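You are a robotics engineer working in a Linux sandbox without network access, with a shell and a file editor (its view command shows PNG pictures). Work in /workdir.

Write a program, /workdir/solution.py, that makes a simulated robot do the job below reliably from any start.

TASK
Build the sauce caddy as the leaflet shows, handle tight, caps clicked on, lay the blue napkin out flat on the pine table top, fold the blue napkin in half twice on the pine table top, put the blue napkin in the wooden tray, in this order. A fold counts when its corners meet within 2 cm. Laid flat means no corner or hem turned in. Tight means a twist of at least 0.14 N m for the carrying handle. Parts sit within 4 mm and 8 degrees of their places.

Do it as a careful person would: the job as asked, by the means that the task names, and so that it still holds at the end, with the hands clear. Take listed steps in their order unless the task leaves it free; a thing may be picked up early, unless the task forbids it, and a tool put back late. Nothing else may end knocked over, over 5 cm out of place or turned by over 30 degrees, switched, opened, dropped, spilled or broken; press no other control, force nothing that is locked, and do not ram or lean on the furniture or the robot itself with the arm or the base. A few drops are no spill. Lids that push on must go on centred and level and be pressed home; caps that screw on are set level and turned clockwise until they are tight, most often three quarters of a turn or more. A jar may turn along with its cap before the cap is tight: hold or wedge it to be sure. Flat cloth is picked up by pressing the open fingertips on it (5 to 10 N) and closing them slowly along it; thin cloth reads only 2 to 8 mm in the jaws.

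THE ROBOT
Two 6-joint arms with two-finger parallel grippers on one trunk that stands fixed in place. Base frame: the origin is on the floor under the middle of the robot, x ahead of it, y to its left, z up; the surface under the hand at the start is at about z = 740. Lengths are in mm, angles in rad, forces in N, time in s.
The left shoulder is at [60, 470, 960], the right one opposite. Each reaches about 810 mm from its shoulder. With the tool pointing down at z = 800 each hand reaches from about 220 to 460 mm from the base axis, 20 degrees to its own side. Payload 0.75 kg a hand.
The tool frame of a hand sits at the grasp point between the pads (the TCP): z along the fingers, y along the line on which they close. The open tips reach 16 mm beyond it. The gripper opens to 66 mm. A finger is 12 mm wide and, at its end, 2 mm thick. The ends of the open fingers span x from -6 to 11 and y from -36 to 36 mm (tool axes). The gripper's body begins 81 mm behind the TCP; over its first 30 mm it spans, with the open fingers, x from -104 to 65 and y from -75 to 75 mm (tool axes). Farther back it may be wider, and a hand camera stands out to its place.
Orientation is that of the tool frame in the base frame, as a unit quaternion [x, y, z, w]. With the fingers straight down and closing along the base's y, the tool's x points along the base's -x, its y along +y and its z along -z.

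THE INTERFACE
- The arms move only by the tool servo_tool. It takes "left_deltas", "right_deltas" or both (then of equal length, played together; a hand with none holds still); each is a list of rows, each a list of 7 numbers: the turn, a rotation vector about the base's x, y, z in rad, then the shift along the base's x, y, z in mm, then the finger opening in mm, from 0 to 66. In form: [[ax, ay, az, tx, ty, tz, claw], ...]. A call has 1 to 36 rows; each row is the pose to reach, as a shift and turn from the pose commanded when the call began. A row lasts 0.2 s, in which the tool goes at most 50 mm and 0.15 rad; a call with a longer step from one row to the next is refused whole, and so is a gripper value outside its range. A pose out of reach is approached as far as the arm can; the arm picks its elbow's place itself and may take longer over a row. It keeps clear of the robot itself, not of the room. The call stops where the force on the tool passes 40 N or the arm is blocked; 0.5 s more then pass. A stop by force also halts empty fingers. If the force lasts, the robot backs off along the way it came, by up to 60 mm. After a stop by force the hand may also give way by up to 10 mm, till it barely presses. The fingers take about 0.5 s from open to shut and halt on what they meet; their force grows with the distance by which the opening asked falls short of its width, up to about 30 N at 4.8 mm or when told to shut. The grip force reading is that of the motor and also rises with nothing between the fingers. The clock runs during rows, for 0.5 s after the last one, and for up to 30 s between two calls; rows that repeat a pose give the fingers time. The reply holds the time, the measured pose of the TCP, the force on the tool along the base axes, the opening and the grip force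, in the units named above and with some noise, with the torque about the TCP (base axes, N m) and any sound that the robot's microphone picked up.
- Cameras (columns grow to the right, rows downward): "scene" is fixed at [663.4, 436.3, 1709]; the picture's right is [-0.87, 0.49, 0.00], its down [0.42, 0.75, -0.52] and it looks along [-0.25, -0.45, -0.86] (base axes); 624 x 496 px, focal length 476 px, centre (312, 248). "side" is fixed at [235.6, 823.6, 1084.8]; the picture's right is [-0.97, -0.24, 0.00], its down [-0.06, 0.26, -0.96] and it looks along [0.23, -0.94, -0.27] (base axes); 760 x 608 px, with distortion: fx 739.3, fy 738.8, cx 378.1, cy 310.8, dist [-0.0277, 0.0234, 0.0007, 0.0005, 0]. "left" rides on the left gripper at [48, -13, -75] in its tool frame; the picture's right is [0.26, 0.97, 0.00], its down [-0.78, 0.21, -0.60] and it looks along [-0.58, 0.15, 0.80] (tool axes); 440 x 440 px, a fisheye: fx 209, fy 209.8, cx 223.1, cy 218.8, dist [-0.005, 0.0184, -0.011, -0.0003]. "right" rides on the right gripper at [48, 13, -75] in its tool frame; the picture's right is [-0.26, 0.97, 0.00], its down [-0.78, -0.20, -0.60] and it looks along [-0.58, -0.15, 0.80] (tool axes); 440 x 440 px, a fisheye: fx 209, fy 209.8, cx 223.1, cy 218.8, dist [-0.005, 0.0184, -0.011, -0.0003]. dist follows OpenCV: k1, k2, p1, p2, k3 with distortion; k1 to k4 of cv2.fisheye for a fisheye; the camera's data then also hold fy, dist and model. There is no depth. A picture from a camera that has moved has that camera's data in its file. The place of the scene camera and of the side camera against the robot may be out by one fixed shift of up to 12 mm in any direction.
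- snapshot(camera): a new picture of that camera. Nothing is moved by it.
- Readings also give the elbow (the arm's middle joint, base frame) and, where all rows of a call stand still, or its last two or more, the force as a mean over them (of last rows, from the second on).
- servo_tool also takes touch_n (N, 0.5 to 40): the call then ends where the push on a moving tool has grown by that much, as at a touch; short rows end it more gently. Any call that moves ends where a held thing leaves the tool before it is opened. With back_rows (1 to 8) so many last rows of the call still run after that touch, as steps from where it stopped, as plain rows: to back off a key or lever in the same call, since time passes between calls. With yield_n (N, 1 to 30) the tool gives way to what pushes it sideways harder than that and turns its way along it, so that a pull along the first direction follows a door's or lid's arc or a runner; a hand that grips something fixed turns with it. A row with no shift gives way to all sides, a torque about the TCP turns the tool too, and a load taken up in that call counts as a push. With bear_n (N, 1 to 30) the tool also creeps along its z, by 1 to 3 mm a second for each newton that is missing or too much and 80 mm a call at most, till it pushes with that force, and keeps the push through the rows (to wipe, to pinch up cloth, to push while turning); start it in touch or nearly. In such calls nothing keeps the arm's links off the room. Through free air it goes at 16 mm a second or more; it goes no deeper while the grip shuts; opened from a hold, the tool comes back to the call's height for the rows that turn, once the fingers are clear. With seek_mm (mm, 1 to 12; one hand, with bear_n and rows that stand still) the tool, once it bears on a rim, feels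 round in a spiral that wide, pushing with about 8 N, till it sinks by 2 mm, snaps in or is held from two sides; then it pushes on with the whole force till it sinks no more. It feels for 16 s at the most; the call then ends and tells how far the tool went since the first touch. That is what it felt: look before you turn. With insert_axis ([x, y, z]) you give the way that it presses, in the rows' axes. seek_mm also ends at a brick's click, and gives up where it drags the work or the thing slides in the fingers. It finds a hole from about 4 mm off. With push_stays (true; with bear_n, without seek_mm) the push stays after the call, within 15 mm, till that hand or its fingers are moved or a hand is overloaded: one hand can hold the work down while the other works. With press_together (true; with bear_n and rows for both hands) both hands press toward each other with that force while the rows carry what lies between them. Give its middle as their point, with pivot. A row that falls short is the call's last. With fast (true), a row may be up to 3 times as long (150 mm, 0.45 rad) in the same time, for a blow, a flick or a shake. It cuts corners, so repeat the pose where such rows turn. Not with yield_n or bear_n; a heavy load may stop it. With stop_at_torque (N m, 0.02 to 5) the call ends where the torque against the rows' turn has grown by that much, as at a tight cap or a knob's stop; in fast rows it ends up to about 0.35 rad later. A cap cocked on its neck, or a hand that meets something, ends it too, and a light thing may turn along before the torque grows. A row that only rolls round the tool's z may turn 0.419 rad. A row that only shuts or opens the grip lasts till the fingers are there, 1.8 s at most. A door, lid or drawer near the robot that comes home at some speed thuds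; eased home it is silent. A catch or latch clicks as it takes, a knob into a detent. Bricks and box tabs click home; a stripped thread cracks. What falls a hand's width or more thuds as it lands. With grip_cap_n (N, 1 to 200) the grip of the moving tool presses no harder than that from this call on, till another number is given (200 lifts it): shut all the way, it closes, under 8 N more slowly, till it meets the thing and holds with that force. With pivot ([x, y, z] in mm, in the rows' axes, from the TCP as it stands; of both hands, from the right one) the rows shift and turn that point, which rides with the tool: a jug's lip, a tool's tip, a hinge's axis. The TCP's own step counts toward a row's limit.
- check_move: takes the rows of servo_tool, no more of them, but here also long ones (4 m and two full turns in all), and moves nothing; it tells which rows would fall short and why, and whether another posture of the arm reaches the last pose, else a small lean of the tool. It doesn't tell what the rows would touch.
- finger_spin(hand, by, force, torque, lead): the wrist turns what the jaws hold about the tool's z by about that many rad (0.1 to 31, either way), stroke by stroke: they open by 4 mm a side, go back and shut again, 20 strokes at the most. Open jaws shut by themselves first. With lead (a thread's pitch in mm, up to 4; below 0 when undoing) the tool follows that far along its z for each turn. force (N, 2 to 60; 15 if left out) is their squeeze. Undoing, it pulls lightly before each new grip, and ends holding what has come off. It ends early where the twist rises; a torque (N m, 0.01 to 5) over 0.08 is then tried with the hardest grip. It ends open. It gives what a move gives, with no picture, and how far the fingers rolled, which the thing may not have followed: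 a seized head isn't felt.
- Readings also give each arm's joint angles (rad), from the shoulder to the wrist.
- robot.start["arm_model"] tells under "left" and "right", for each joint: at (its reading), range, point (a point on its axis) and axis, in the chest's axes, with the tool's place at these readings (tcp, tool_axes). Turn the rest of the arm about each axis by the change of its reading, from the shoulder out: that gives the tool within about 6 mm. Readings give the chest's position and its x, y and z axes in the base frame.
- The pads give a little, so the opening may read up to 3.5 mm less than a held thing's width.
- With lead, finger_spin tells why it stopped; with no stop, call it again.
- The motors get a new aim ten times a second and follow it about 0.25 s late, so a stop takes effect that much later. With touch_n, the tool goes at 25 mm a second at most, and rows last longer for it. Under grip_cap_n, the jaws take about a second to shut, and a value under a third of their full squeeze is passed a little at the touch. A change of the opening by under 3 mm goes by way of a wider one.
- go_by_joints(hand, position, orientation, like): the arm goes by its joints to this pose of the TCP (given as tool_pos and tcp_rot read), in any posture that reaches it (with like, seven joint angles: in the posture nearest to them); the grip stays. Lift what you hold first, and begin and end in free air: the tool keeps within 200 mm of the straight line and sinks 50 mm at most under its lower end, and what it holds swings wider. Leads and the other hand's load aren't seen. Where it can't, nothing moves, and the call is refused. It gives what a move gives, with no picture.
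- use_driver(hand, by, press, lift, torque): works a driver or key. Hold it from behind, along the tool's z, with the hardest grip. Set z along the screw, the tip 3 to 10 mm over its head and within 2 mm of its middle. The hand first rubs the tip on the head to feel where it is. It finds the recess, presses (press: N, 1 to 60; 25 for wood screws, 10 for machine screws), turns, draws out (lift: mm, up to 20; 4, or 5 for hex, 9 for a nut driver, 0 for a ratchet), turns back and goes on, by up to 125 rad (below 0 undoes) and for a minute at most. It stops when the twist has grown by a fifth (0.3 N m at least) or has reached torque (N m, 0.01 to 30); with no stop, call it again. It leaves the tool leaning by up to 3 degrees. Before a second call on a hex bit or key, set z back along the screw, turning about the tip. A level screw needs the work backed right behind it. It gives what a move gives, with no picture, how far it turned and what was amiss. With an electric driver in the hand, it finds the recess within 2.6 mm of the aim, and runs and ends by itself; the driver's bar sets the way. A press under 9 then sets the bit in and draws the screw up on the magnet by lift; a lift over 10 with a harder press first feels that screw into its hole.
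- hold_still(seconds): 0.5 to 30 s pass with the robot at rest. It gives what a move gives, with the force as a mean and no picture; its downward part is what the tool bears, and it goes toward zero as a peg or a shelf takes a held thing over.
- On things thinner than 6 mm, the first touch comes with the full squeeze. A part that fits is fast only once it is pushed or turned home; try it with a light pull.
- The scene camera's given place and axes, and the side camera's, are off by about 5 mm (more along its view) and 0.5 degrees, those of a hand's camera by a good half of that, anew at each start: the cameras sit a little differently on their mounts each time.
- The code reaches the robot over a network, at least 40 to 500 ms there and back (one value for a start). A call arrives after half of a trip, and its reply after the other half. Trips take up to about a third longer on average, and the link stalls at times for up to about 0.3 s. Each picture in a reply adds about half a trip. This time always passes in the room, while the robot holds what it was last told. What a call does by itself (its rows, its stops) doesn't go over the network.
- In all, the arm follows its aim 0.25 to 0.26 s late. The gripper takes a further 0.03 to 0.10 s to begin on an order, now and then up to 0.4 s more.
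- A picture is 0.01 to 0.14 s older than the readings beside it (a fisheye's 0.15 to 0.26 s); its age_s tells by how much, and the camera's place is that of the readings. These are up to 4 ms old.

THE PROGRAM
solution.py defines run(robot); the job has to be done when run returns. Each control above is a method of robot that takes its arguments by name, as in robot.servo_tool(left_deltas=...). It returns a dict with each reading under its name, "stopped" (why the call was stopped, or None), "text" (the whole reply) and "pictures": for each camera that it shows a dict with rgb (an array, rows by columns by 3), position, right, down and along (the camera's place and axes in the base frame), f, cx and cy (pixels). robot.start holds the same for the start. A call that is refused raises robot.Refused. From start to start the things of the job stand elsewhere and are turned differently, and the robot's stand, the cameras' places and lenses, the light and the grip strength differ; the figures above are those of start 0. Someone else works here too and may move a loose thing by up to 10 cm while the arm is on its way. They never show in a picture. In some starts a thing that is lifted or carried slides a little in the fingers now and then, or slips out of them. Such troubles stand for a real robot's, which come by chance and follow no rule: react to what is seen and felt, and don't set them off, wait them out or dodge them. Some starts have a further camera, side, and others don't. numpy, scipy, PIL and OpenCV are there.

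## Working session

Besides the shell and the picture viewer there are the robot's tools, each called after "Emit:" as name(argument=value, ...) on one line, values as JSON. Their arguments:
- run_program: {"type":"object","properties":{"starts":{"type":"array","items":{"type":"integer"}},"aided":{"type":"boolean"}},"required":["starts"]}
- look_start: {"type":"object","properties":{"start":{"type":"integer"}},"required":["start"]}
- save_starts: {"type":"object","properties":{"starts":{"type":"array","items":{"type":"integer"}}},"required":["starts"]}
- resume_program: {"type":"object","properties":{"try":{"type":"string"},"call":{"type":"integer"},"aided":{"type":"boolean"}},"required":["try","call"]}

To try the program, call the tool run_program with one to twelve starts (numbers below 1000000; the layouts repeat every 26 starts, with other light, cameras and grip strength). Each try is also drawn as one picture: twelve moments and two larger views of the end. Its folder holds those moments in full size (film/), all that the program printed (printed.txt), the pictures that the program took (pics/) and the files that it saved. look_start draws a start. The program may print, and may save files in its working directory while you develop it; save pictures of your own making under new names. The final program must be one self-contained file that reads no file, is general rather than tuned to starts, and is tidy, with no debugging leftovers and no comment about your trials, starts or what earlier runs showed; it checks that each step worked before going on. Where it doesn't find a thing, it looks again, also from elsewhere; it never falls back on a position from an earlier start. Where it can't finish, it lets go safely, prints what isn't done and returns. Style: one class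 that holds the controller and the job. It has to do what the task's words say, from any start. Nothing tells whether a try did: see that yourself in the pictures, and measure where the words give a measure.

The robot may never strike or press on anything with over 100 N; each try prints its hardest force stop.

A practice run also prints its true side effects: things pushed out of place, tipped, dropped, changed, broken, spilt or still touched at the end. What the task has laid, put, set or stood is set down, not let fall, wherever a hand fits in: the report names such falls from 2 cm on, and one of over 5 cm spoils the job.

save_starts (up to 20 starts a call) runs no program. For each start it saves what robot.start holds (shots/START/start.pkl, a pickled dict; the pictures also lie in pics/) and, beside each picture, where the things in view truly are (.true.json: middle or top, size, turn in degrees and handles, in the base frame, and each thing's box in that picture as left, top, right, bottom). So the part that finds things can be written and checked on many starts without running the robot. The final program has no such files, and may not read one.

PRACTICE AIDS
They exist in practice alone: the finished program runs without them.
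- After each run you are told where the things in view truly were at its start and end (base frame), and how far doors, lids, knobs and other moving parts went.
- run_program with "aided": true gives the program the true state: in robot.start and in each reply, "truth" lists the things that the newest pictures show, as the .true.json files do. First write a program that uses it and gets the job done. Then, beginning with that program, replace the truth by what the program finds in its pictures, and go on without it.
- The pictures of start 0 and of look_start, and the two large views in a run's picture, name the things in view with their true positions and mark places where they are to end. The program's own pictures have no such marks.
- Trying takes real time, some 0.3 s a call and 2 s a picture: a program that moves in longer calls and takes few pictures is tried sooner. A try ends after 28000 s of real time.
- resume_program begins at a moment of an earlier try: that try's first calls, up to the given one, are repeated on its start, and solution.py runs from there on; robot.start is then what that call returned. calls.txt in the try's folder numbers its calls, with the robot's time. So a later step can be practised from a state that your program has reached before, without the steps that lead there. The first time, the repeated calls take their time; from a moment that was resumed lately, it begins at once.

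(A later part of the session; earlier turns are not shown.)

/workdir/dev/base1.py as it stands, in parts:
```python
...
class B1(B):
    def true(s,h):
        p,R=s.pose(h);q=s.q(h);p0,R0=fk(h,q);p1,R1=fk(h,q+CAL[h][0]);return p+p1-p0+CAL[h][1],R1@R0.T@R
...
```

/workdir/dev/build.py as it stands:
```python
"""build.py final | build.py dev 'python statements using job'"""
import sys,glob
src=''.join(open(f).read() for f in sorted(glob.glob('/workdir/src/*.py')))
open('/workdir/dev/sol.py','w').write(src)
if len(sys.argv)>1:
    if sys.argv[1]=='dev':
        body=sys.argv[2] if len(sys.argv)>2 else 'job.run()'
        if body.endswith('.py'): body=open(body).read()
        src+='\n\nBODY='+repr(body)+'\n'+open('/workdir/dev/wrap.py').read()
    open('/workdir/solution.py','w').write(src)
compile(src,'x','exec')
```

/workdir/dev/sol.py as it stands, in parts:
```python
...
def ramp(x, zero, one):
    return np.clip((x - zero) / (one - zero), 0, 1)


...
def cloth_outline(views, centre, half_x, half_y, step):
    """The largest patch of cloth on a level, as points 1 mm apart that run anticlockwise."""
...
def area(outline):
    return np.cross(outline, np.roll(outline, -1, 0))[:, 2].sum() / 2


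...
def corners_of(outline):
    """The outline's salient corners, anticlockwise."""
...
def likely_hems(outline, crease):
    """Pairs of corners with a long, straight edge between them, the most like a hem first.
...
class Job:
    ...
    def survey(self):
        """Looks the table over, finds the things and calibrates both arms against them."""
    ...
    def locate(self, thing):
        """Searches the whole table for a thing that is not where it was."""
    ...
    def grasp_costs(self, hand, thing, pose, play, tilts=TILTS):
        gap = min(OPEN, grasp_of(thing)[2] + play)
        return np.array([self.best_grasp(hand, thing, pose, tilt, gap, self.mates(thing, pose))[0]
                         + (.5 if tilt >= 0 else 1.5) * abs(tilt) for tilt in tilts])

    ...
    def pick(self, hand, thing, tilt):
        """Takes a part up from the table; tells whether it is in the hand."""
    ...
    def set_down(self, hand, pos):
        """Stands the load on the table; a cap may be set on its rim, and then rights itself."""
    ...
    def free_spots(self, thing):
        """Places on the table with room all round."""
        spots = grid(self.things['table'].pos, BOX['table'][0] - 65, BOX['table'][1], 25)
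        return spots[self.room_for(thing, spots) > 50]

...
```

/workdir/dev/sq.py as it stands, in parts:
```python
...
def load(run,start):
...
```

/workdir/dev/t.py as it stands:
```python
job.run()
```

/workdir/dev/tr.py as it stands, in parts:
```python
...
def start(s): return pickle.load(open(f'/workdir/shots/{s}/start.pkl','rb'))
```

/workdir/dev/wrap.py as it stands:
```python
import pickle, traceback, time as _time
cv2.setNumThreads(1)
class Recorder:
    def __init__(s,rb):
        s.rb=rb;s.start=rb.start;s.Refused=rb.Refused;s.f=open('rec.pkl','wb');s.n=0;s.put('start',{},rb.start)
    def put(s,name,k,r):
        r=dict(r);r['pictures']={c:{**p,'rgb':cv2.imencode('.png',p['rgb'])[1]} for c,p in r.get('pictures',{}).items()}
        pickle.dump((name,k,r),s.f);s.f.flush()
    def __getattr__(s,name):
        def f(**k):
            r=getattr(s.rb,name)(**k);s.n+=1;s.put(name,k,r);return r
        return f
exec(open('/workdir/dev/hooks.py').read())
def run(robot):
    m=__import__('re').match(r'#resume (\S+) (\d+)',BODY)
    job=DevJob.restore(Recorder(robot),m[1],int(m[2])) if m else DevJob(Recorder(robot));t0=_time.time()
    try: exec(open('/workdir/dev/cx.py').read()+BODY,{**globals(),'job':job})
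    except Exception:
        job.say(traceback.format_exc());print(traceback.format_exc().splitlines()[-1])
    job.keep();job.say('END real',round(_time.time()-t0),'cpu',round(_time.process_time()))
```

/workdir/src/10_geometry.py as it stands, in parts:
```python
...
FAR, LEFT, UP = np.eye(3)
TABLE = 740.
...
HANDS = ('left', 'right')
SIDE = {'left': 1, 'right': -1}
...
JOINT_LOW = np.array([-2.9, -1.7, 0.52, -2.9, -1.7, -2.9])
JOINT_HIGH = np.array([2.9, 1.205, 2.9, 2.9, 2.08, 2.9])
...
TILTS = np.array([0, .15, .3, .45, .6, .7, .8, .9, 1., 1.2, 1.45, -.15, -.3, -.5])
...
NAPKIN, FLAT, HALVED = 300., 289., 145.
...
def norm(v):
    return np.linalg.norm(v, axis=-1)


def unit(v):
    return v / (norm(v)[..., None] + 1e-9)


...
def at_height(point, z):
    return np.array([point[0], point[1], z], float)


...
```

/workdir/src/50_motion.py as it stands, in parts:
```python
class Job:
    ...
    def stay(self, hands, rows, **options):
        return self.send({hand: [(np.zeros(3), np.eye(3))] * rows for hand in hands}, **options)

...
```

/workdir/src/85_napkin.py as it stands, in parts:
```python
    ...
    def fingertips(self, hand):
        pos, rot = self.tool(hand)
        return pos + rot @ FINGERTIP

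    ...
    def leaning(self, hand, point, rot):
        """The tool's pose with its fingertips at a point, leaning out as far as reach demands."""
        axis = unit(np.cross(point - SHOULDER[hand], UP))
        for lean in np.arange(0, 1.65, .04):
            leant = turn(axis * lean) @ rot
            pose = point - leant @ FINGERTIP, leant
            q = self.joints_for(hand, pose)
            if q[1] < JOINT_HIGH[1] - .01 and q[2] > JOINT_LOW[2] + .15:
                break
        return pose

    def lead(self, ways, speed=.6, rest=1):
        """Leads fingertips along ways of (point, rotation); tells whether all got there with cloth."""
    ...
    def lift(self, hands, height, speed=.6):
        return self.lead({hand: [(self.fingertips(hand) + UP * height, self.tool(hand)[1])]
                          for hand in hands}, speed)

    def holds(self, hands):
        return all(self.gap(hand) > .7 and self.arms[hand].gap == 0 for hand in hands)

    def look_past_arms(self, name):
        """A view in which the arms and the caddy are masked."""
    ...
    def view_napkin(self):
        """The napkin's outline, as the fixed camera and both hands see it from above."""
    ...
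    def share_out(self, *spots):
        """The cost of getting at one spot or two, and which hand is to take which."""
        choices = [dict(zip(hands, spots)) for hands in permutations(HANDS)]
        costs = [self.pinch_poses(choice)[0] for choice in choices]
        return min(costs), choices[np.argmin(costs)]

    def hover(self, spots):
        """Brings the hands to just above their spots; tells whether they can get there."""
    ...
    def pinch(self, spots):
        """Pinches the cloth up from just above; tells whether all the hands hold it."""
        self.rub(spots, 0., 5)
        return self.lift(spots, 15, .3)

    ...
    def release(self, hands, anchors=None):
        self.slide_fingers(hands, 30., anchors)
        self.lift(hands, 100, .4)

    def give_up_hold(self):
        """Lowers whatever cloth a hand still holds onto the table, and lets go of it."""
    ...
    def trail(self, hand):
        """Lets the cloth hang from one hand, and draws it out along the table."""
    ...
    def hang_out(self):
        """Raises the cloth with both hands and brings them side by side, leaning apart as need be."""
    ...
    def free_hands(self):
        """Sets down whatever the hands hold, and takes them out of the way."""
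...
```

```bash
cd /workdir; cat src/80_caddy.py; grep -n "END real\|BUILT\|> make_room\|> build\|> survey" runs/051_start8/log.txt | head; sed -n 1,5p runs/051_start8/calls.txt
```

```text
    # ------------------------------------------------------------ handling parts

    def seat(self, thing):
        """Where the part belongs, on its base as that stands now."""
        return compose((thing.base.pos, thing.base.rot), (thing.offset, np.eye(3)))

    def carried(self, hand):
        load = self.arms[hand].load
        if load is None:
            return []
        return [load] + [thing for thing in self.things.values() if thing.fitted and load.kind == 'caddy']

    def follow_up(self):
        """Moves what the hands hold along with them, and fitted parts along with their bases."""
        for hand, arm in self.arms.items():
            if arm.load is not None:
                arm.load.pos, arm.load.rot = compose(self.tool(hand), arm.hold)
        for thing in self.things.values():
            if thing.fitted:
                thing.pos, thing.rot = self.seat(thing)

    def find_plate(self, views):
        """Turns the caddy's frame so that the brass plate lies toward its -y."""
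        caddy = self.things['caddy']
        sides = [caddy.rot @ rot_z(k * np.pi / 2) for k in range(4)]

        def evidence(view):
            view = self.isolate(view, caddy)
            brass, weight = np.transpose([brassiness(view, caddy.pos, rot) for rot in sides])
            return (np.clip(brass, 0, .25) - .09) * weight

        total, unseen = sum(map(evidence, views), np.zeros(4)), [0, 1, 2, 3]
        while unseen and not (total.max() > .15 and np.sort(total)[2] < .01):
            side = max(unseen, key=total.__getitem__)
            unseen.remove(side)
            places = [sides[side] @ (x, -y, z) + caddy.pos
                      for x in (-80, 0, 80) for y, z in ((170, 150), (200, 190), (230, 250))]
            for view in self.look_at(sides[side] @ (0, -68, 14) + caddy.pos, places):
                total += 3 * evidence(view)
        caddy.rot = sides[total.argmax()]

    def pick(self, hand, thing, tilt):
        """Takes a part up from the table; tells whether it is in the hand."""
        arm, width = self.arms[hand], grasp_of(thing)[2]
        self.park(OTHER[hand])
        cost, heading = self.best_grasp(hand, thing, (thing.pos, thing.rot), tilt, min(OPEN, width + 22))
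        planned = thing.pos

        def grasp():
            return grasp_on(thing, (thing.pos, thing.rot), heading, tilt)

        arm.gap = OPEN
        self.travel(hand, raised(grasp(), HOVER))
        for height in (20, 0):
            if not self.recheck([self.look(hand)], thing):
                thing.pos = None
            if thing.pos is None or norm(thing.pos - planned) > 12:
                self.move(hand, self.overhead(hand, self.tool(hand), TABLE + 200))
                return False
            arm.gap = min(OPEN, width + 22)
            self.settle(hand, raised(grasp(), height), 1.5 + height / 8)
        self.grip(hand, 0.)
        if abs(self.gap(hand) + 2 - width) > 6:
            self.let_go(hand)
            return False
        pos, rot = compose(invert(self.tool(hand)), (thing.pos, thing.rot))
        middle = pos + rot[:, 2] * grasp_of(thing)[0]
        arm.load, arm.hold = thing, (pos - middle * (0, 1, 0), rot)
        self.move(hand, raised(self.tool(hand), HOVER), speed=.5, rest=2)
        return self.check_hold(hand, self.look(hand))

    def check_hold(self, hand, view):
        """Measures how the part lies in the fingers; tells whether it is still there."""
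        arm = self.arms[hand]
        thing, tool = arm.load, (view.hand.pos, view.hand.rot)
        if self.gap(hand) < grasp_of(thing)[2] / 2:
            self.let_go(hand, OPEN)
            thing.pos = None
            return False
        fits = []
        for bonus, sigma, reaches in ((.08, [.007, .01, 0, .5, .2, .5], (5, 3, 2, 2)),
                                      (0, [.02, .05, 0, 1.5, .2, 2], (14, 9, 5, 3, 2, 2))):
            thing.pos, thing.rot = compose(tool, arm.hold)
            pads = (thing.pos + thing.rot[:, 2] * grasp_of(thing)[0], tool[1])
            fits.append((self.measure([view], thing, sigma, pads, reaches) + bonus, thing.pos, thing.rot))
        arm.hold = compose(invert(tool), max(fits, key=lambda fit: fit[0])[1:])
        self.follow_up()
        return True

    def let_go(self, hand, play=14):
        """Opens the fingers till they are free, and lifts the hand off."""
        self.arms[hand].load = None
        for _ in range(3):
            self.grip(hand, min(OPEN, self.gap(hand) + play))
            if self.reading[hand + '_gripper_force'] < 2:
                break
        clear = self.overhead(hand, self.tool(hand), self.tool(hand)[0][2] + HOVER)
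        if self.move(hand, clear, speed=.4, rest=2)['stopped']:
            self.move(hand, clear, speed=.4, rest=2)

    def holding_at(self, hand, pos, rot):
        """The tool's pose, near to this rotation, at which its load stands upright at pos."""
        offset, within = self.arms[hand].hold
        axis = rot @ within[:, 2]
        rot = turn(unit(np.cross(axis, UP)) * np.arccos(np.clip(axis[2], -1, 1))) @ rot
        return pos - rot @ offset, rot

    def held_tilt(self, hand):
        axis = self.arms[hand].hold[1][:, 2]
        return np.arctan2(-axis[0], -axis[2])

    def bring(self, hand, pose, height):
        """Carries the load to above a pose; gives the tool's rotation for setting it down."""
        thing, tilt = self.arms[hand].load, self.held_tilt(hand)
        _, heading = self.best_grasp(hand, thing, pose, tilt, self.gap(hand) + 12, self.mates(thing, pose))
        rot = grasp_on(thing, pose, heading, tilt)[1]
        self.travel(hand, self.holding_at(hand, pose[0] + UP * height, rot), speed=.8)
        return rot

    def press(self, hand, force, rows, **options):
        return self.stay([hand], rows, bear_n=force, insert_axis=[0, 0, -1], **options)

    def lower(self, hand, pos):
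        """Lowers the load to a place, or until it bears on something; gives the height that is left."""
        thing = self.arms[hand].load
        for _ in range(3):
            before = thing.pos[2]
            self.move(hand, self.holding_at(hand, pos, self.tool(hand)[1]), speed=.15, rest=1, touch_n=9)
            if thing.pos[2] < pos[2] + 1.5 or thing.pos[2] > before - 2:
                break
        return thing.pos[2] - pos[2]

    def set_down(self, hand, pos):
        """Stands the load on the table; a cap may be set on its rim, and then rights itself."""
        arm, thing, tilt = self.arms[hand], self.arms[hand].load, self.held_tilt(hand)
        if thing.kind == 'cap' and thing.fall:
            spare, pads = tilt - np.clip(tilt, *CAP_TILTS), np.array(grasp_of(thing)[1])
            arm.hold = compose((pads - rot_y(-spare) @ pads, rot_y(-spare)), arm.hold)
            pos = pos + UP * 9 * np.sin(min(abs(spare) * 1.5, 1.5))
        rot = self.bring(hand, (pos, np.eye(3)), 30)
        if self.check_hold(hand, self.look(hand)):
            self.settle(hand, self.holding_at(hand, pos + UP * 10, rot), 2.)
            self.lower(hand, pos)
            self.let_go(hand, 50 if thing.fall else 22)
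            thing.pos, thing.rot, thing.fall = None if thing.fall else pos, np.eye(3), 0.

    def offer_up(self, hand, thing, height):
        """Brings the held part to just above its seat, by sight; tells whether it is still held."""
        caddy = self.things['caddy']
        for _ in range(4):
            planned = self.seat(thing)
            rot = self.bring(hand, planned, height + 25)
            for extra, tolerance in ((7, 2.5), (0, 1.1)):
                view = self.look(hand)
                if not self.check_hold(hand, view):
                    return False
                if not self.recheck([view], caddy) and extra:
                    self.locate(caddy)
                    if norm(self.seat(thing)[0] - planned[0]) < 10:
                        self.bring(hand, planned, height + 25)
                if norm(self.seat(thing)[0] - planned[0]) >= 10:
                    break
                target = self.seat(thing)[0] + UP * (height + extra)
                self.settle(hand, self.holding_at(hand, target, rot), tolerance, 6)
            else:
                return True
        raise RuntimeError('the caddy does not stay in its place')

    def engage(self, hand, thing, rim, home):
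        """Slips the held part past the rim of its seat, down to home; tells whether it went in."""
        for attempt in range(4):
            if not self.offer_up(hand, thing, rim + 5):
                return False
            target = self.seat(thing)[0] + UP * home
            if self.lower(hand, target) > .6 * (rim - home) and attempt:
                self.press(hand, 4, 8, seek_mm=5)
            if thing.pos[2] - target[2] < .6 * (rim - home):
                return True
        raise RuntimeError(f'the {thing.name} does not go onto its seat')

    def roll(self, hand, centre, angle, **options):
        """Turns the upright hand about the vertical through a point."""
        pos, rot = self.tool(hand)
        return self.move(hand, *[(at_height(centre, pos[2]), pointing(bearing(-rot[:, 0]) + part))
                                 for part in np.linspace(0, angle, 5)[1:]], **options)

    def screw_on(self, hand, handle):
        """Turns the handle home stroke by stroke, bearing down so that the caddy can't turn along."""
        if not self.engage(hand, handle, 12, 3):
            return False
        for _ in range(10):
            self.press(hand, 14, 6)
            stroke = np.clip(SIDE[hand] * self.joints(hand)[5] + 2.3, .1, 4.8)
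            tight = False
            if self.roll(hand, self.tool(hand)[0], -stroke, bear_n=14, stop_at_torque=.24)['stopped']:
                for _ in range(3):
                    self.send({hand: [(np.zeros(3), rot_z(-.04 * min(row, 4))) for row in range(1, 7)]},
                              bear_n=16)
                    tight = self.reading[hand + '_moment'][2] > .26
                    if tight:
                        break
            self.press(hand, 1, 6)
            self.arms[hand].load, handle.fitted = None, True
            self.grip(hand, 50.)
            if tight:
                return True
            self.recheck([self.look(hand)], self.things['caddy'])
            self.roll(hand, handle.pos, 2.5 - SIDE[hand] * self.joints(hand)[5])
            heading = bearing(-self.tool(hand)[1][:, 0])
            self.settle(hand, grasp_on(handle, (handle.pos, np.eye(3)), heading, 0))
            self.grip(hand, 0.)
            if self.gap(hand) < 20:
                self.let_go(hand)
                return False
        raise RuntimeError('the handle does not come tight')

    def put_in_well(self, hand, thing):
        return self.engage(hand, thing, BOX['caddy'][2] - WELL_FLOOR, 0)

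    def click_on(self, hand, cap):
        """Presses the cap onto its bottle until it is heard to snap."""
        snaps = self.snaps
        for _ in range(3):
            if not self.engage(hand, cap, 11, 2):
                return False
            for force in (18, 25, 30):
                if self.snaps == snaps:
                    self.press(hand, force, 8)
            self.press(hand, 1, 8)
            if self.snaps > snaps:
                return True
        raise RuntimeError(f'the {cap.name} does not click on')

    def seated(self, hand, thing):
        """Lets go of a part, and tells whether it is then seen on its seat; a cap was heard to be."""
        thing.fitted = True
        self.let_go(hand, 10)
        view = self.look(hand)
        self.recheck([view], self.things['caddy'])
        return thing.kind == 'cap' or (
            self.measure([view], thing, [.01, .01, 0, 1, 1, 1], reaches=(4, 3, 2)) > .25
            and norm(thing.pos - self.seat(thing)[0]) < 4)

    def route(self, thing):
        """The hand and tilt to take a part with, and where to stand it for the other hand, if need be."""
        here = {hand: self.grasp_costs(hand, thing, (thing.pos, thing.rot), 22) for hand in HANDS}
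        there = {hand: self.grasp_costs(hand, thing, self.seat(thing), 10) for hand in HANDS}
        if thing.kind == 'handle':
            there = {hand: np.where(TILTS == 0, cost, np.inf) for hand, cost in there.items()}
        options = [((here[hand] + there[hand]).min(), hand, TILTS[(here[hand] + there[hand]).argmin()], None)
                   for hand in HANDS]
        last = min(HANDS, key=lambda hand: there[hand].min())
        for first in HANDS:
            if min(option[0] for option in options) > here[first].min() + there[last].min() + 2:
                spots = self.free_spots(thing)
                far = np.maximum(norm(spots - SHOULDER[last]), norm(spots - SHOULDER[first]) - 110)
                for spot in spots[np.argsort(far.clip(520) + norm(spots - thing.pos) / 20)[:20]]:
                    pose = (spot, np.eye(3))
                    onward = self.grasp_costs(last, thing, pose, 22, [TILTS[there[last].argmin()]])[0]
                    cost = here[first] + self.grasp_costs(first, thing, pose, 22) + onward + there[last].min()
                    brink = ramp(spot[0] - self.things['table'].pos[0] + BOX['table'][0], 110, 40)
                    options.append((cost.min() + 1 + brink, first, TILTS[cost.argmin()], spot))
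        return self.cheapest(options, thing)

    def way_up(self, thing):
        """The hand and tilt to take a fallen part with, and where to stand it up."""
        tilts = np.outer((1, -1), thing.fall - np.arange(-.6, 1.01, .1)).ravel()
        standing = tilts.clip(*CAP_TILTS) if thing.kind == 'cap' else tilts
        options, spots = [], self.free_spots(thing)
        for hand in HANDS:
            here = (self.grasp_costs(hand, thing, (thing.pos, thing.rot), 22, tilts)
                    + 8 * ramp(abs(tilts - standing), .6, 1.4))
            best = np.argsort(here)[:6]
            for spot in spots[np.argsort(abs(norm(spots - SHOULDER[hand]) - 500)
                                         + norm(spots - thing.pos) / 4 + abs(spots[:, 0] - 450) / 2)[:24:2]]:
                cost = here[best] + self.grasp_costs(hand, thing, (spot, np.eye(3)), 22, standing[best])
                options.append((cost.min(), hand, tilts[best[cost.argmin()]], spot))
        return self.cheapest(options, thing)

    @staticmethod
    def cheapest(options, thing):
        cost, *plan = min(options, key=lambda option: option[0])
        if not np.isfinite(cost):
            raise RuntimeError(f'no hand can get at the {thing.name}')
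        return plan

    def room_for(self, thing, places):
        others = [other for other in self.things.values() if other is not thing and not other.fitted]
        return np.minimum(room_among(others, places), KDTree(self.heap[:, :2]).query(places[..., :2])[0])

    def free_spots(self, thing):
        """Places on the table with room all round."""
        spots = grid(self.things['table'].pos, BOX['table'][0] - 65, BOX['table'][1], 25)
        return spots[self.room_for(thing, spots) > 50]

    def fit(self, thing, join):
        """Gets a part onto its seat, trying again until it is seen to sit there."""
        for _ in range(10):
            if thing.pos is None:
                self.locate(thing)
            hand, tilt, spot = self.way_up(thing) if thing.fall else self.route(thing)
            if not self.pick(hand, thing, tilt):
                continue
            if spot is not None:
                self.set_down(hand, spot)
            elif join(hand, thing) and self.seated(hand, thing):
                return
            else:
                thing.fitted, thing.pos = False, None
        raise RuntimeError(f'the {thing.name} would not go on')

    def nearer(self, hand):
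        """Where to draw the load along the table first, as the stretched arm can't raise much."""
        thing = self.arms[hand].load
        ways = np.linspace(thing.pos, grid(at_height(thing.pos, TABLE), 210, 210, 15), 12)
        room = self.room_for(thing, ways)
        ends = ways[-1][room.min(0) >= np.minimum(room[0] - 1, 100)]
        return ends[(norm((ends - SHOULDER[hand])[:, :2]).clip(420) + norm(ends - thing.pos) / 10).argmin()]

    def make_room(self):
        """Carries the empty caddy by its handle to where it is out of the napkin's way."""
        caddy, handle, table = (self.things[name] for name in ('caddy', 'handle', 'table'))
        hand, arm = 'left', self.arms['left']
        for _ in range(3):
            spots = grid(table.pos, *BOX['table'][:2], 10)
            cost = norm((spots - (380, self.bench[1] + 480, TABLE)) * (.5, 1, 0))
            pos = spots[(cost + 3 * np.maximum(135 - self.room_for(caddy, spots), 0)).argmin()]
            if caddy.pos[1] > pos[1] - 70:
                return
            heading = bearing(caddy.pos + pos - 2 * SHOULDER[hand])
            self.park(OTHER[hand])
            arm.gap = 55.
            self.travel(hand, raised(grasp_on(handle, (handle.pos, np.eye(3)), heading, 0), HOVER))
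            self.recheck([self.look(hand)], caddy)
            for height in (40, 0):
                self.settle(hand, raised(grasp_on(handle, (handle.pos, np.eye(3)), heading, 0), height), 2.)
            self.grip(hand, 0.)
            if self.gap(hand) > 20:
                arm.load, arm.hold = caddy, compose(invert(self.tool(hand)), (caddy.pos, caddy.rot))
                self.move(hand, self.holding_at(hand, self.nearer(hand) + UP * 6, pointing(heading)), speed=.3)
                self.move(hand, self.holding_at(hand, at_height(caddy.pos, TABLE + 35), pointing(heading)), speed=.3)
                self.travel(hand, self.holding_at(hand, pos + UP * 35, pointing(heading)), speed=.5)
                self.settle(hand, self.holding_at(hand, pos + UP * 10, pointing(heading)), 3.)
                self.lower(hand, pos)
            self.let_go(hand, 20)
            caddy.pos, caddy.rot = at_height(caddy.pos, TABLE), rot_z(bearing(caddy.rot[:, 0]))
            if not self.recheck([self.look(hand)], caddy):
                self.locate(caddy)

    def build_caddy(self):
        """Fits the parts in the leaflet's three steps; one that gives trouble is tried again later."""
        for kinds, join in ((['handle'], self.screw_on), (['salt', 'bottle'], self.put_in_well),
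                            (['cap'], self.click_on)):
            parts = [thing for thing in self.things.values() if thing.kind in kinds]
            for _ in range(2):
                parts = [part for part in parts if part.fitted or not self.attempt(self.fit, part, join)]
            if parts:
                raise RuntimeError('not fitted: ' + ', '.join(part.name for part in parts))
            if 'handle' in kinds:
                self.attempt(self.make_room)

56:117 t284 > make_room ()
240:292 t590 BUILT
514:672 t1583 END real 2897 cpu 72
1 4.4 s servo_tool
2 4.5 s snapshot
3 4.7 s snapshot
4 8.4 s servo_tool
5 8.5 s snapshot
```

```bash
cd /workdir; grep -c "way_up" runs/051_*/log.txt; cat runs/051_*/printed.txt | sort | uniq -c; cat dev/traced.txt; cat dev/st.py; grep -n "def colour_maps" -A32 src/20_vision.py
```

```text
runs/051_start1/log.txt:0
runs/051_start11/log.txt:0
runs/051_start12/log.txt:0
runs/051_start14/log.txt:0
runs/051_start16/log.txt:0
runs/051_start17/log.txt:0
runs/051_start19/log.txt:0
runs/051_start21/log.txt:0
runs/051_start22/log.txt:0
runs/051_start24/log.txt:0
runs/051_start4/log.txt:0
runs/051_start8/log.txt:0
      1 All done.
     11 Not done: lay the napkin flat; fold it in half; fold it in half again; put it in the tray
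     11 Trouble: the napkin would not lie flat.
route way_up examine pick set_down look_at fit lower locate seated pinch spread trail hover fold take_by_tip give_up_hold make_room free_hands
"""st.py run: one line per start with the flatten attempts"""
import sys,glob,re
for d in sorted(glob.glob(f'/workdir/runs/{int(sys.argv[1]):03d}_start*'),key=lambda d:int(d.split('start')[1])):
    s=open(d+'/log.txt').read();s=s[s.find('BUILT') if 'BUILT' in s else 0:];o=[]
    for l in s.split('\n'):
        if m:=re.search(r'NAP (\w+).* open (\d+) \S+ (.*)',l):o.append(m[2])
        elif '= pinch False' in l:o.append('p!(%s,%s)'%tuple(round(float(x)) for x in l.split()[-2:]))
        elif '> trail' in l:o.append('T')
        elif '= trail False' in l or '= spread False' in l or '= fold False' in l:o.append('!')
        elif m:=re.search(r'> spread \((-?)',l):o.append('S'+(m[1] or '+'))
        elif 'stroked' in l:o.append('~')
        elif m:=re.search(r'STEP (\w+)',l):o.append('['+m[1]+']')
        elif 'out of reach' in l:o.append('r')
        elif 'passed its limit' in l:o.append('F')
        elif 'blocked' in l:o.append('B')
    print(d.split('start')[1]+':',' '.join(o))
68:def colour_maps(rgb, pine):
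69-    """How much each pixel looks like each material, 0..255."""
70-    red, green, blue = cv2.split(np.log(smoothed(rgb) / pine.astype(np.float32)))
71-    a, b = red - green, blue - green
72-    maps = dict(
73-        red=ramp(a, .42, .6),
74-        green=ramp(a, -.3, -.5) * ramp(b, .35, .15),
75-        yellow=ramp(b, -.3, -.55) * ramp(a, -.2, -.1) * ramp(a, .35, .25),
76-        blue=ramp(b - a, .8, 1.05) * ramp(b, .4, .55) * ramp(a, -.3, -.45),
77-        brown=(ramp(a + .35 * b, .04, .09) * ramp(a, -.1, -.04) * ramp(a, .6, .48)
78-               * ramp(green, -.15, -.35)),
79-        white=ramp(b, .09, .2) * ramp(b - a, 1, .8) * ramp(green, -1, -.75) * ramp(a, .05, -.03),
80-        dark=ramp(red, -.85, -1.15) * ramp(a, .04, -.02) * ramp(a, -.5, -.4) * ramp(b - a, 1, .85),
81-        pine=ramp(abs(a), .14, .08) * ramp(abs(b + .03), .28, .18) * ramp(green, -.9, -.7))
82-    # Toward its outline a glossy part mirrors the table, and only a tint of its own colour is left.
83-    maps.update({'red tint': ramp(a, .2, .48) * ramp(b, -.5, -.35),
84-                 'green tint': ramp(a + b, -.18, -.5) * ramp(a, -.07, -.2),
85-                 'yellow tint': ramp(b, -.2, -.5) * ramp(a, -.2, -.1) * ramp(a, .35, .25)})
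86-    maps['bare'] = ramp(b - a, .65, .2)
87-    maps['cloth'] = cv2.dilate(maps['blue'], np.ones((5, 5))) * (1 - maps['bare'])
88-    for colour in SAUCES:
89-        maps[colour + ' tint'] = np.maximum(maps[colour], maps[colour + ' tint'])
90-    return {name: (value * 255).astype(np.uint8) for name, value in maps.items()}
91-
92-
93-def blank_out(mask, pixels, margin):
94-    """Clears the hull of these pixels in a mask."""
95-    hull = cv2.convexHull(np.clip(pixels, -2000, 2000).astype(np.int32))
96-    cv2.fillConvexPoly(mask, hull, 0)
97-    cv2.polylines(mask, [hull], True, 0, 2 * margin)
98-
99-
100-def finger_pieces(gap):
```

```bash
cd /workdir/dev; cp -r ../src src_bak3; cat ed.py; cat > x1.py <<'E'
import types
VAR={'A':('across',14,26),'B':('along',10,28),'C':('chord',13,28),'D':('across',10,18)}
rng=np.random.default_rng(int(abs(job.reading['left_tool_pos'][0]*10+job.reading['right_tool_pos'][1]*1000)))
key=KEYS[int(round(job.reading['left_tool_pos'][0]*10))] if 'KEYS' in globals() else 'A'
def spot_at(corner,chord=None):
    kind,d,w=VAR[key]
    if kind=='chord' and chord is None:kind='along'
    across={'across':np.cross(UP,corner.inward),'along':corner.inward,'chord':None if chord is None else unit(np.cross(UP,chord))}[kind]
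    across=across*(1 if across@corner.inward>=0 else -1)
    return Record(pos=corner.pos+corner.inward*d,tip=corner.pos,inward=corner.inward,along=np.cross(UP,across),width=float(w),strict=4,
        anchor=np.zeros(3) if kind=='across' else across,dip=0. if kind=='across' else .03)
def aim(self,spots):
    for hand,spot in spots.items():
        o=cloth_outline([self.look_past_arms(hand)],at_height(spot.tip+spot.inward*15,TABLE+2),36,36,1)
        if o is None:self.say('AIM none');continue
        dep=o@spot.inward;cap=o[dep<dep.min()+14].mean(0);tip=cap-spot.inward*(cap@spot.inward-dep.min()+1.5)
        self.say('AIM',hand,(tip-spot.tip).round(1),round((tip-spot.tip)@spot.inward,1))
        spot.pos=spot.pos+tip-spot.tip
    return True
def spread(self,sense):
    self.say('> spread (%d)'%sense)
    def span(): return norm(self.fingertips('left')-self.fingertips('right'))
    def ways(*stations):
        return {hand:[(np.array([x,self.bench[1]+SIDE[hand]*span()/2,TABLE+z]),rot) for x,z in stations] for hand,rot in rots.items()}
    rots=self.lift(HANDS,120) and self.hang_out()
    if not rots:return False
    for hand in HANDS*2:
        before=span();self.stay([hand],14,bear_n=3,insert_axis=[0,SIDE[hand],0])
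        if span()<before+12 or not self.holds(HANDS):break
    self.hang('taut')
    depth=np.interp(span(),(180,255,380),(310,280,210))
    first,last=np.clip(self.bench[0]+sense*230,200,640),self.bench[0]-sense*132
    return self.lead(ways((first,depth+25)),rest=4) and self.lead(ways(*[(first+(last-first)*s,z) for s,z in ((.06,depth),(.86,20),(1,6))]))
def by_hem(self,outline,crease,least):
    for pair in likely_hems(outline,crease)[:4]:
        cost,spots=self.share_out(*[spot_at(c,pair.ends[0].pos-pair.ends[1].pos) for c in pair.ends])
        self.say('PAIR',round(pair.score,2),[c.pos[:2].round().tolist() for c in pair.ends],cost)
        if pair.score>least and cost<18:
            chord=spots['left'].pos-spots['right'].pos
            beyond=(outline.mean(0)-spots['right'].pos)@np.cross(chord,UP)>0
            if not(self.hover(spots) and aim(self,spots) and self.pinch(spots)):return False
            r=spread(self,1 if beyond else -1);self.say('= spread',r);return r
def by_tip(self,outline):
    for corner in sorted(corners_of(outline),key=lambda c:30*c.angle-norm(c.pos-outline.mean(0))):
        cost,spots=self.share_out(spot_at(corner))
        if cost<9:return self.hover(spots) and aim(self,spots) and self.pinch(spots) and self.trail(*spots)
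def prep(job):
    job.survey();job.say('VAR',key)
    cap=min((t for t in job.things.values() if t.kind=='cap'),key=lambda t:abs(t.pos[1]))
    for _ in range(3):
        c=job.grasp_costs('right',cap,(cap.pos,cap.rot),22)
        if job.pick('right',cap,TILTS[c.argmin()]):
            s=job.free_spots(cap);job.set_down('right',s[norm(s-(560,-620,TABLE)).argmin()]);break
        if cap.pos is None:job.locate(cap)
    job.things['caddy'].pos=job.things['caddy'].pos+(0,300,0);job.heap=np.zeros((0,3));job.free_hands();job.say('BUILT')
    job.bench=np.array([420.,-70,TABLE])
def loop(self,n):
    crease,before=None,0
    for attempt in range(n):
        outline=self.view_napkin();share=area(outline)/NAPKIN**2
        stuck=crease is not None and share<min(.5,1.05*before)
        done=None if stuck else by_hem(self,outline,crease,.3 if attempt else 1.5)
        crease=self.fingertips('left')[0] if done else None
        if done is None:done=by_tip(self,outline)
        if done:
            self.napkin=self.bench;self.release([h for h in HANDS if self.holds([h])])
        self.give_up_hold();before=share
    self.view_napkin()
E
python3 - <<'E'
import re
p='/workdir/src/85_napkin.py';s=open(p).read()
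s=s.replace("if q[1] < JOINT_HIGH[1] - .01 and q[2] > JOINT_LOW[2] + .15:","if q[1] < JOINT_HIGH[1] - .01 and q[2] > JOINT_LOW[2] + .15 + .3 * ramp(point[2] - TABLE, 60, 250):")
open(p,'w').write(s)
E
grep -n "cap\b" ../runs/051_start8/log.txt | head -3; grep -m3 "measure tray\|measure leaflet" ../runs/051_start8/log.txt
```

```text
import glob
def rep(a,b,n=1):
    fs=[f for f in glob.glob('/workdir/src/*.py') if a in open(f).read()]
    assert len(fs)==1,(fs,a[:80]);s=open(fs[0]).read();assert n==0 or s.count(a)==n,(s.count(a),a[:80])
    open(fs[0],'w').write(s.replace(a,b))
def span(a,z,b):
    """replace from the start of a up to (not including) z"""
    fs=[f for f in glob.glob('/workdir/src/*.py') if a in open(f).read()]
    assert len(fs)==1,(fs,a[:80]);s=open(fs[0]).read();assert s.count(a)==1,a
    i=s.index(a);k=len(s) if z is None else s.index(z,i+len(a))
    open(fs[0],'w').write(s[:i]+b+s[k:])
def fn(b):
    """replace the function or method of the same name"""
    import re
    m=re.search(r'^( *)def (\w+)\(',b,re.M);ind,name=m.groups();a=f'\n{ind}def {name}('
    fs=[f for f in glob.glob('/workdir/src/*.py') if a in open(f).read()];assert len(fs)==1,(fs,name)
    s=open(fs[0]).read();i=s.index(a)+1
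    e=re.search(r'\n\n+(?= {0,%d}\S)|\n*\Z'%len(ind),s[i:])
    open(fs[0],'w').write(s[:i]+b.strip('\n')+s[i+e.start():])
168:229 t483 > fit (green cap,click_on)
169:229 t483 > route (green cap)
171:229 t483 > pick (left,green cap,0.70)
297 t598   measure tray [ 380.2 -355.7  740. ] d [-0.  -0.3 -0. ] axis [ 0. -0.] share 0.93 [T [377.0, -354.0] z[740.0, 762.0] tilt 0 yaw -91.0]
316 t643   measure tray [ 380.3 -355.1  740. ] d [0.1 0.7 0. ] axis [ 0. -0.] share 0.92 [T [377.0, -354.0] z[740.0, 762.0] tilt 0 yaw -91.0]
320 t646   measure tray [ 380.5 -356.1  740. ] d [ 0.2 -1.  -0. ] axis [ 0. -0.] share 0.93 [T [377.0, -354.0] z[740.0, 762.0] tilt 0 yaw -91.0]
```

Emit:
save_starts(starts=[60,86,112,138,164,190,216,242,268,294])

```text
shots/60: start.pkl, pics/000_scene.true.json, pics/000_right.true.json, pics/000_left.true.json, pics/000_side.true.json
shots/86: start.pkl, pics/000_scene.true.json, pics/000_right.true.json, pics/000_left.true.json, pics/000_side.true.json
shots/112: start.pkl, pics/000_scene.true.json, pics/000_right.true.json, pics/000_left.true.json, pics/000_side.true.json
shots/138: start.pkl, pics/000_scene.true.json, pics/000_right.true.json, pics/000_left.true.json, pics/000_side.true.json
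shots/164: start.pkl, pics/000_scene.true.json, pics/000_right.true.json, pics/000_left.true.json, pics/000_side.true.json
shots/190: start.pkl, pics/000_scene.true.json, pics/000_right.true.json, pics/000_left.true.json, pics/000_side.true.json
shots/216: start.pkl, pics/000_scene.true.json, pics/000_right.true.json, pics/000_left.true.json, pics/000_side.true.json
shots/242: start.pkl, pics/000_scene.true.json, pics/000_right.true.json, pics/000_left.true.json, pics/000_side.true.json
shots/268: start.pkl, pics/000_scene.true.json, pics/000_right.true.json, pics/000_left.true.json, pics/000_side.true.json
shots/294: start.pkl, pics/000_scene.true.json, pics/000_right.true.json, pics/000_left.true.json, pics/000_side.true.json
```

```bash
cd /workdir/dev; cat > keys.py <<'E'
import pickle,sys,json
S=[8+26*k for k in range(12)];K={}
for i,s in enumerate(S):
    st=pickle.load(open(f'/workdir/shots/{s}/start.pkl','rb'))
    K[int(round(st['left_tool_pos'][0]*10))]=sys.argv[1][i%len(sys.argv[1])]
    if len(sys.argv)>2:
        j=json.load(open(f'/workdir/shots/{s}/pics/000_scene.true.json'));j=j if isinstance(j,list) else j['things']
        print(s,'side' in st['pictures'],st['left_tool_pos'],[t.get('own_corners') for t in j if 'napkin' in t['name']],[t['centre'] for t in j if 'leaf' in t['name']])
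assert len(K)==12
print('KEYS=',K)
E
python3 keys.py ABCD v
```

```text
8 True [265.8, 114.7, 1066.8] [[[450.0, -18.0, 741.0], [419.0, -131.0, 742.0], [411.0, -1.0, 741.0], [507.0, 41.0, 740.0]]] []
34 True [376.7, 179.9, 985.0] [[[450.0, -18.0, 741.0], [419.0, -131.0, 742.0], [411.0, -1.0, 741.0], [507.0, 41.0, 740.0]]] [[765.0, 45.0, 873.0]]
60 True [352.1, 225.4, 1023.1] [[[450.0, -18.0, 741.0], [419.0, -131.0, 742.0], [411.0, -1.0, 741.0], [507.0, 41.0, 740.0]]] []
86 True [351.1, 227.5, 1033.4] [[[450.0, -18.0, 741.0], [419.0, -131.0, 742.0], [411.0, -1.0, 741.0], [507.0, 41.0, 740.0]]] []
112 True [260.6, 127.0, 1085.0] [[[450.0, -18.0, 741.0], [419.0, -131.0, 742.0], [411.0, -1.0, 741.0], [507.0, 41.0, 740.0]]] []
138 True [322.0, 146.0, 1041.5] [[[450.0, -18.0, 741.0], [419.0, -131.0, 742.0], [411.0, -1.0, 741.0], [507.0, 41.0, 740.0]]] []
164 True [348.0, 231.6, 1032.9] [[[450.0, -18.0, 741.0], [419.0, -131.0, 742.0], [411.0, -1.0, 741.0], [507.0, 41.0, 740.0]]] []
190 True [365.0, 203.1, 1020.0] [[[450.0, -18.0, 741.0], [419.0, -131.0, 742.0], [411.0, -1.0, 741.0], [507.0, 41.0, 740.0]]] [[765.0, 45.0, 873.0]]
216 True [309.0, 172.4, 1072.6] [[[450.0, -18.0, 741.0], [419.0, -131.0, 742.0], [411.0, -1.0, 741.0], [507.0, 41.0, 740.0]]] []
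242 True [265.0, 117.3, 1079.0] [[[450.0, -18.0, 741.0], [419.0, -131.0, 742.0], [411.0, -1.0, 741.0], [507.0, 41.0, 740.0]]] []
268 True [362.6, 207.5, 990.4] [[[450.0, -18.0, 741.0], [419.0, -131.0, 742.0], [411.0, -1.0, 741.0], [507.0, 41.0, 740.0]]] []
294 True [355.7, 219.6, 1055.2] [[[450.0, -18.0, 741.0], [419.0, -131.0, 742.0], [411.0, -1.0, 741.0], [507.0, 41.0, 740.0]]] []
KEYS= {2658: 'A', 3767: 'B', 3521: 'C', 3511: 'D', 2606: 'A', 3220: 'B', 3480: 'C', 3650: 'D', 3090: 'A', 2650: 'B', 3626: 'C', 3557: 'D'}
```

```bash
cd /workdir/dev; (python3 keys.py ABCD; cat x1.py; echo "prep(job);loop(job,8)") > t.py; python3 build.py dev t.py
```

```text
(no output)
```

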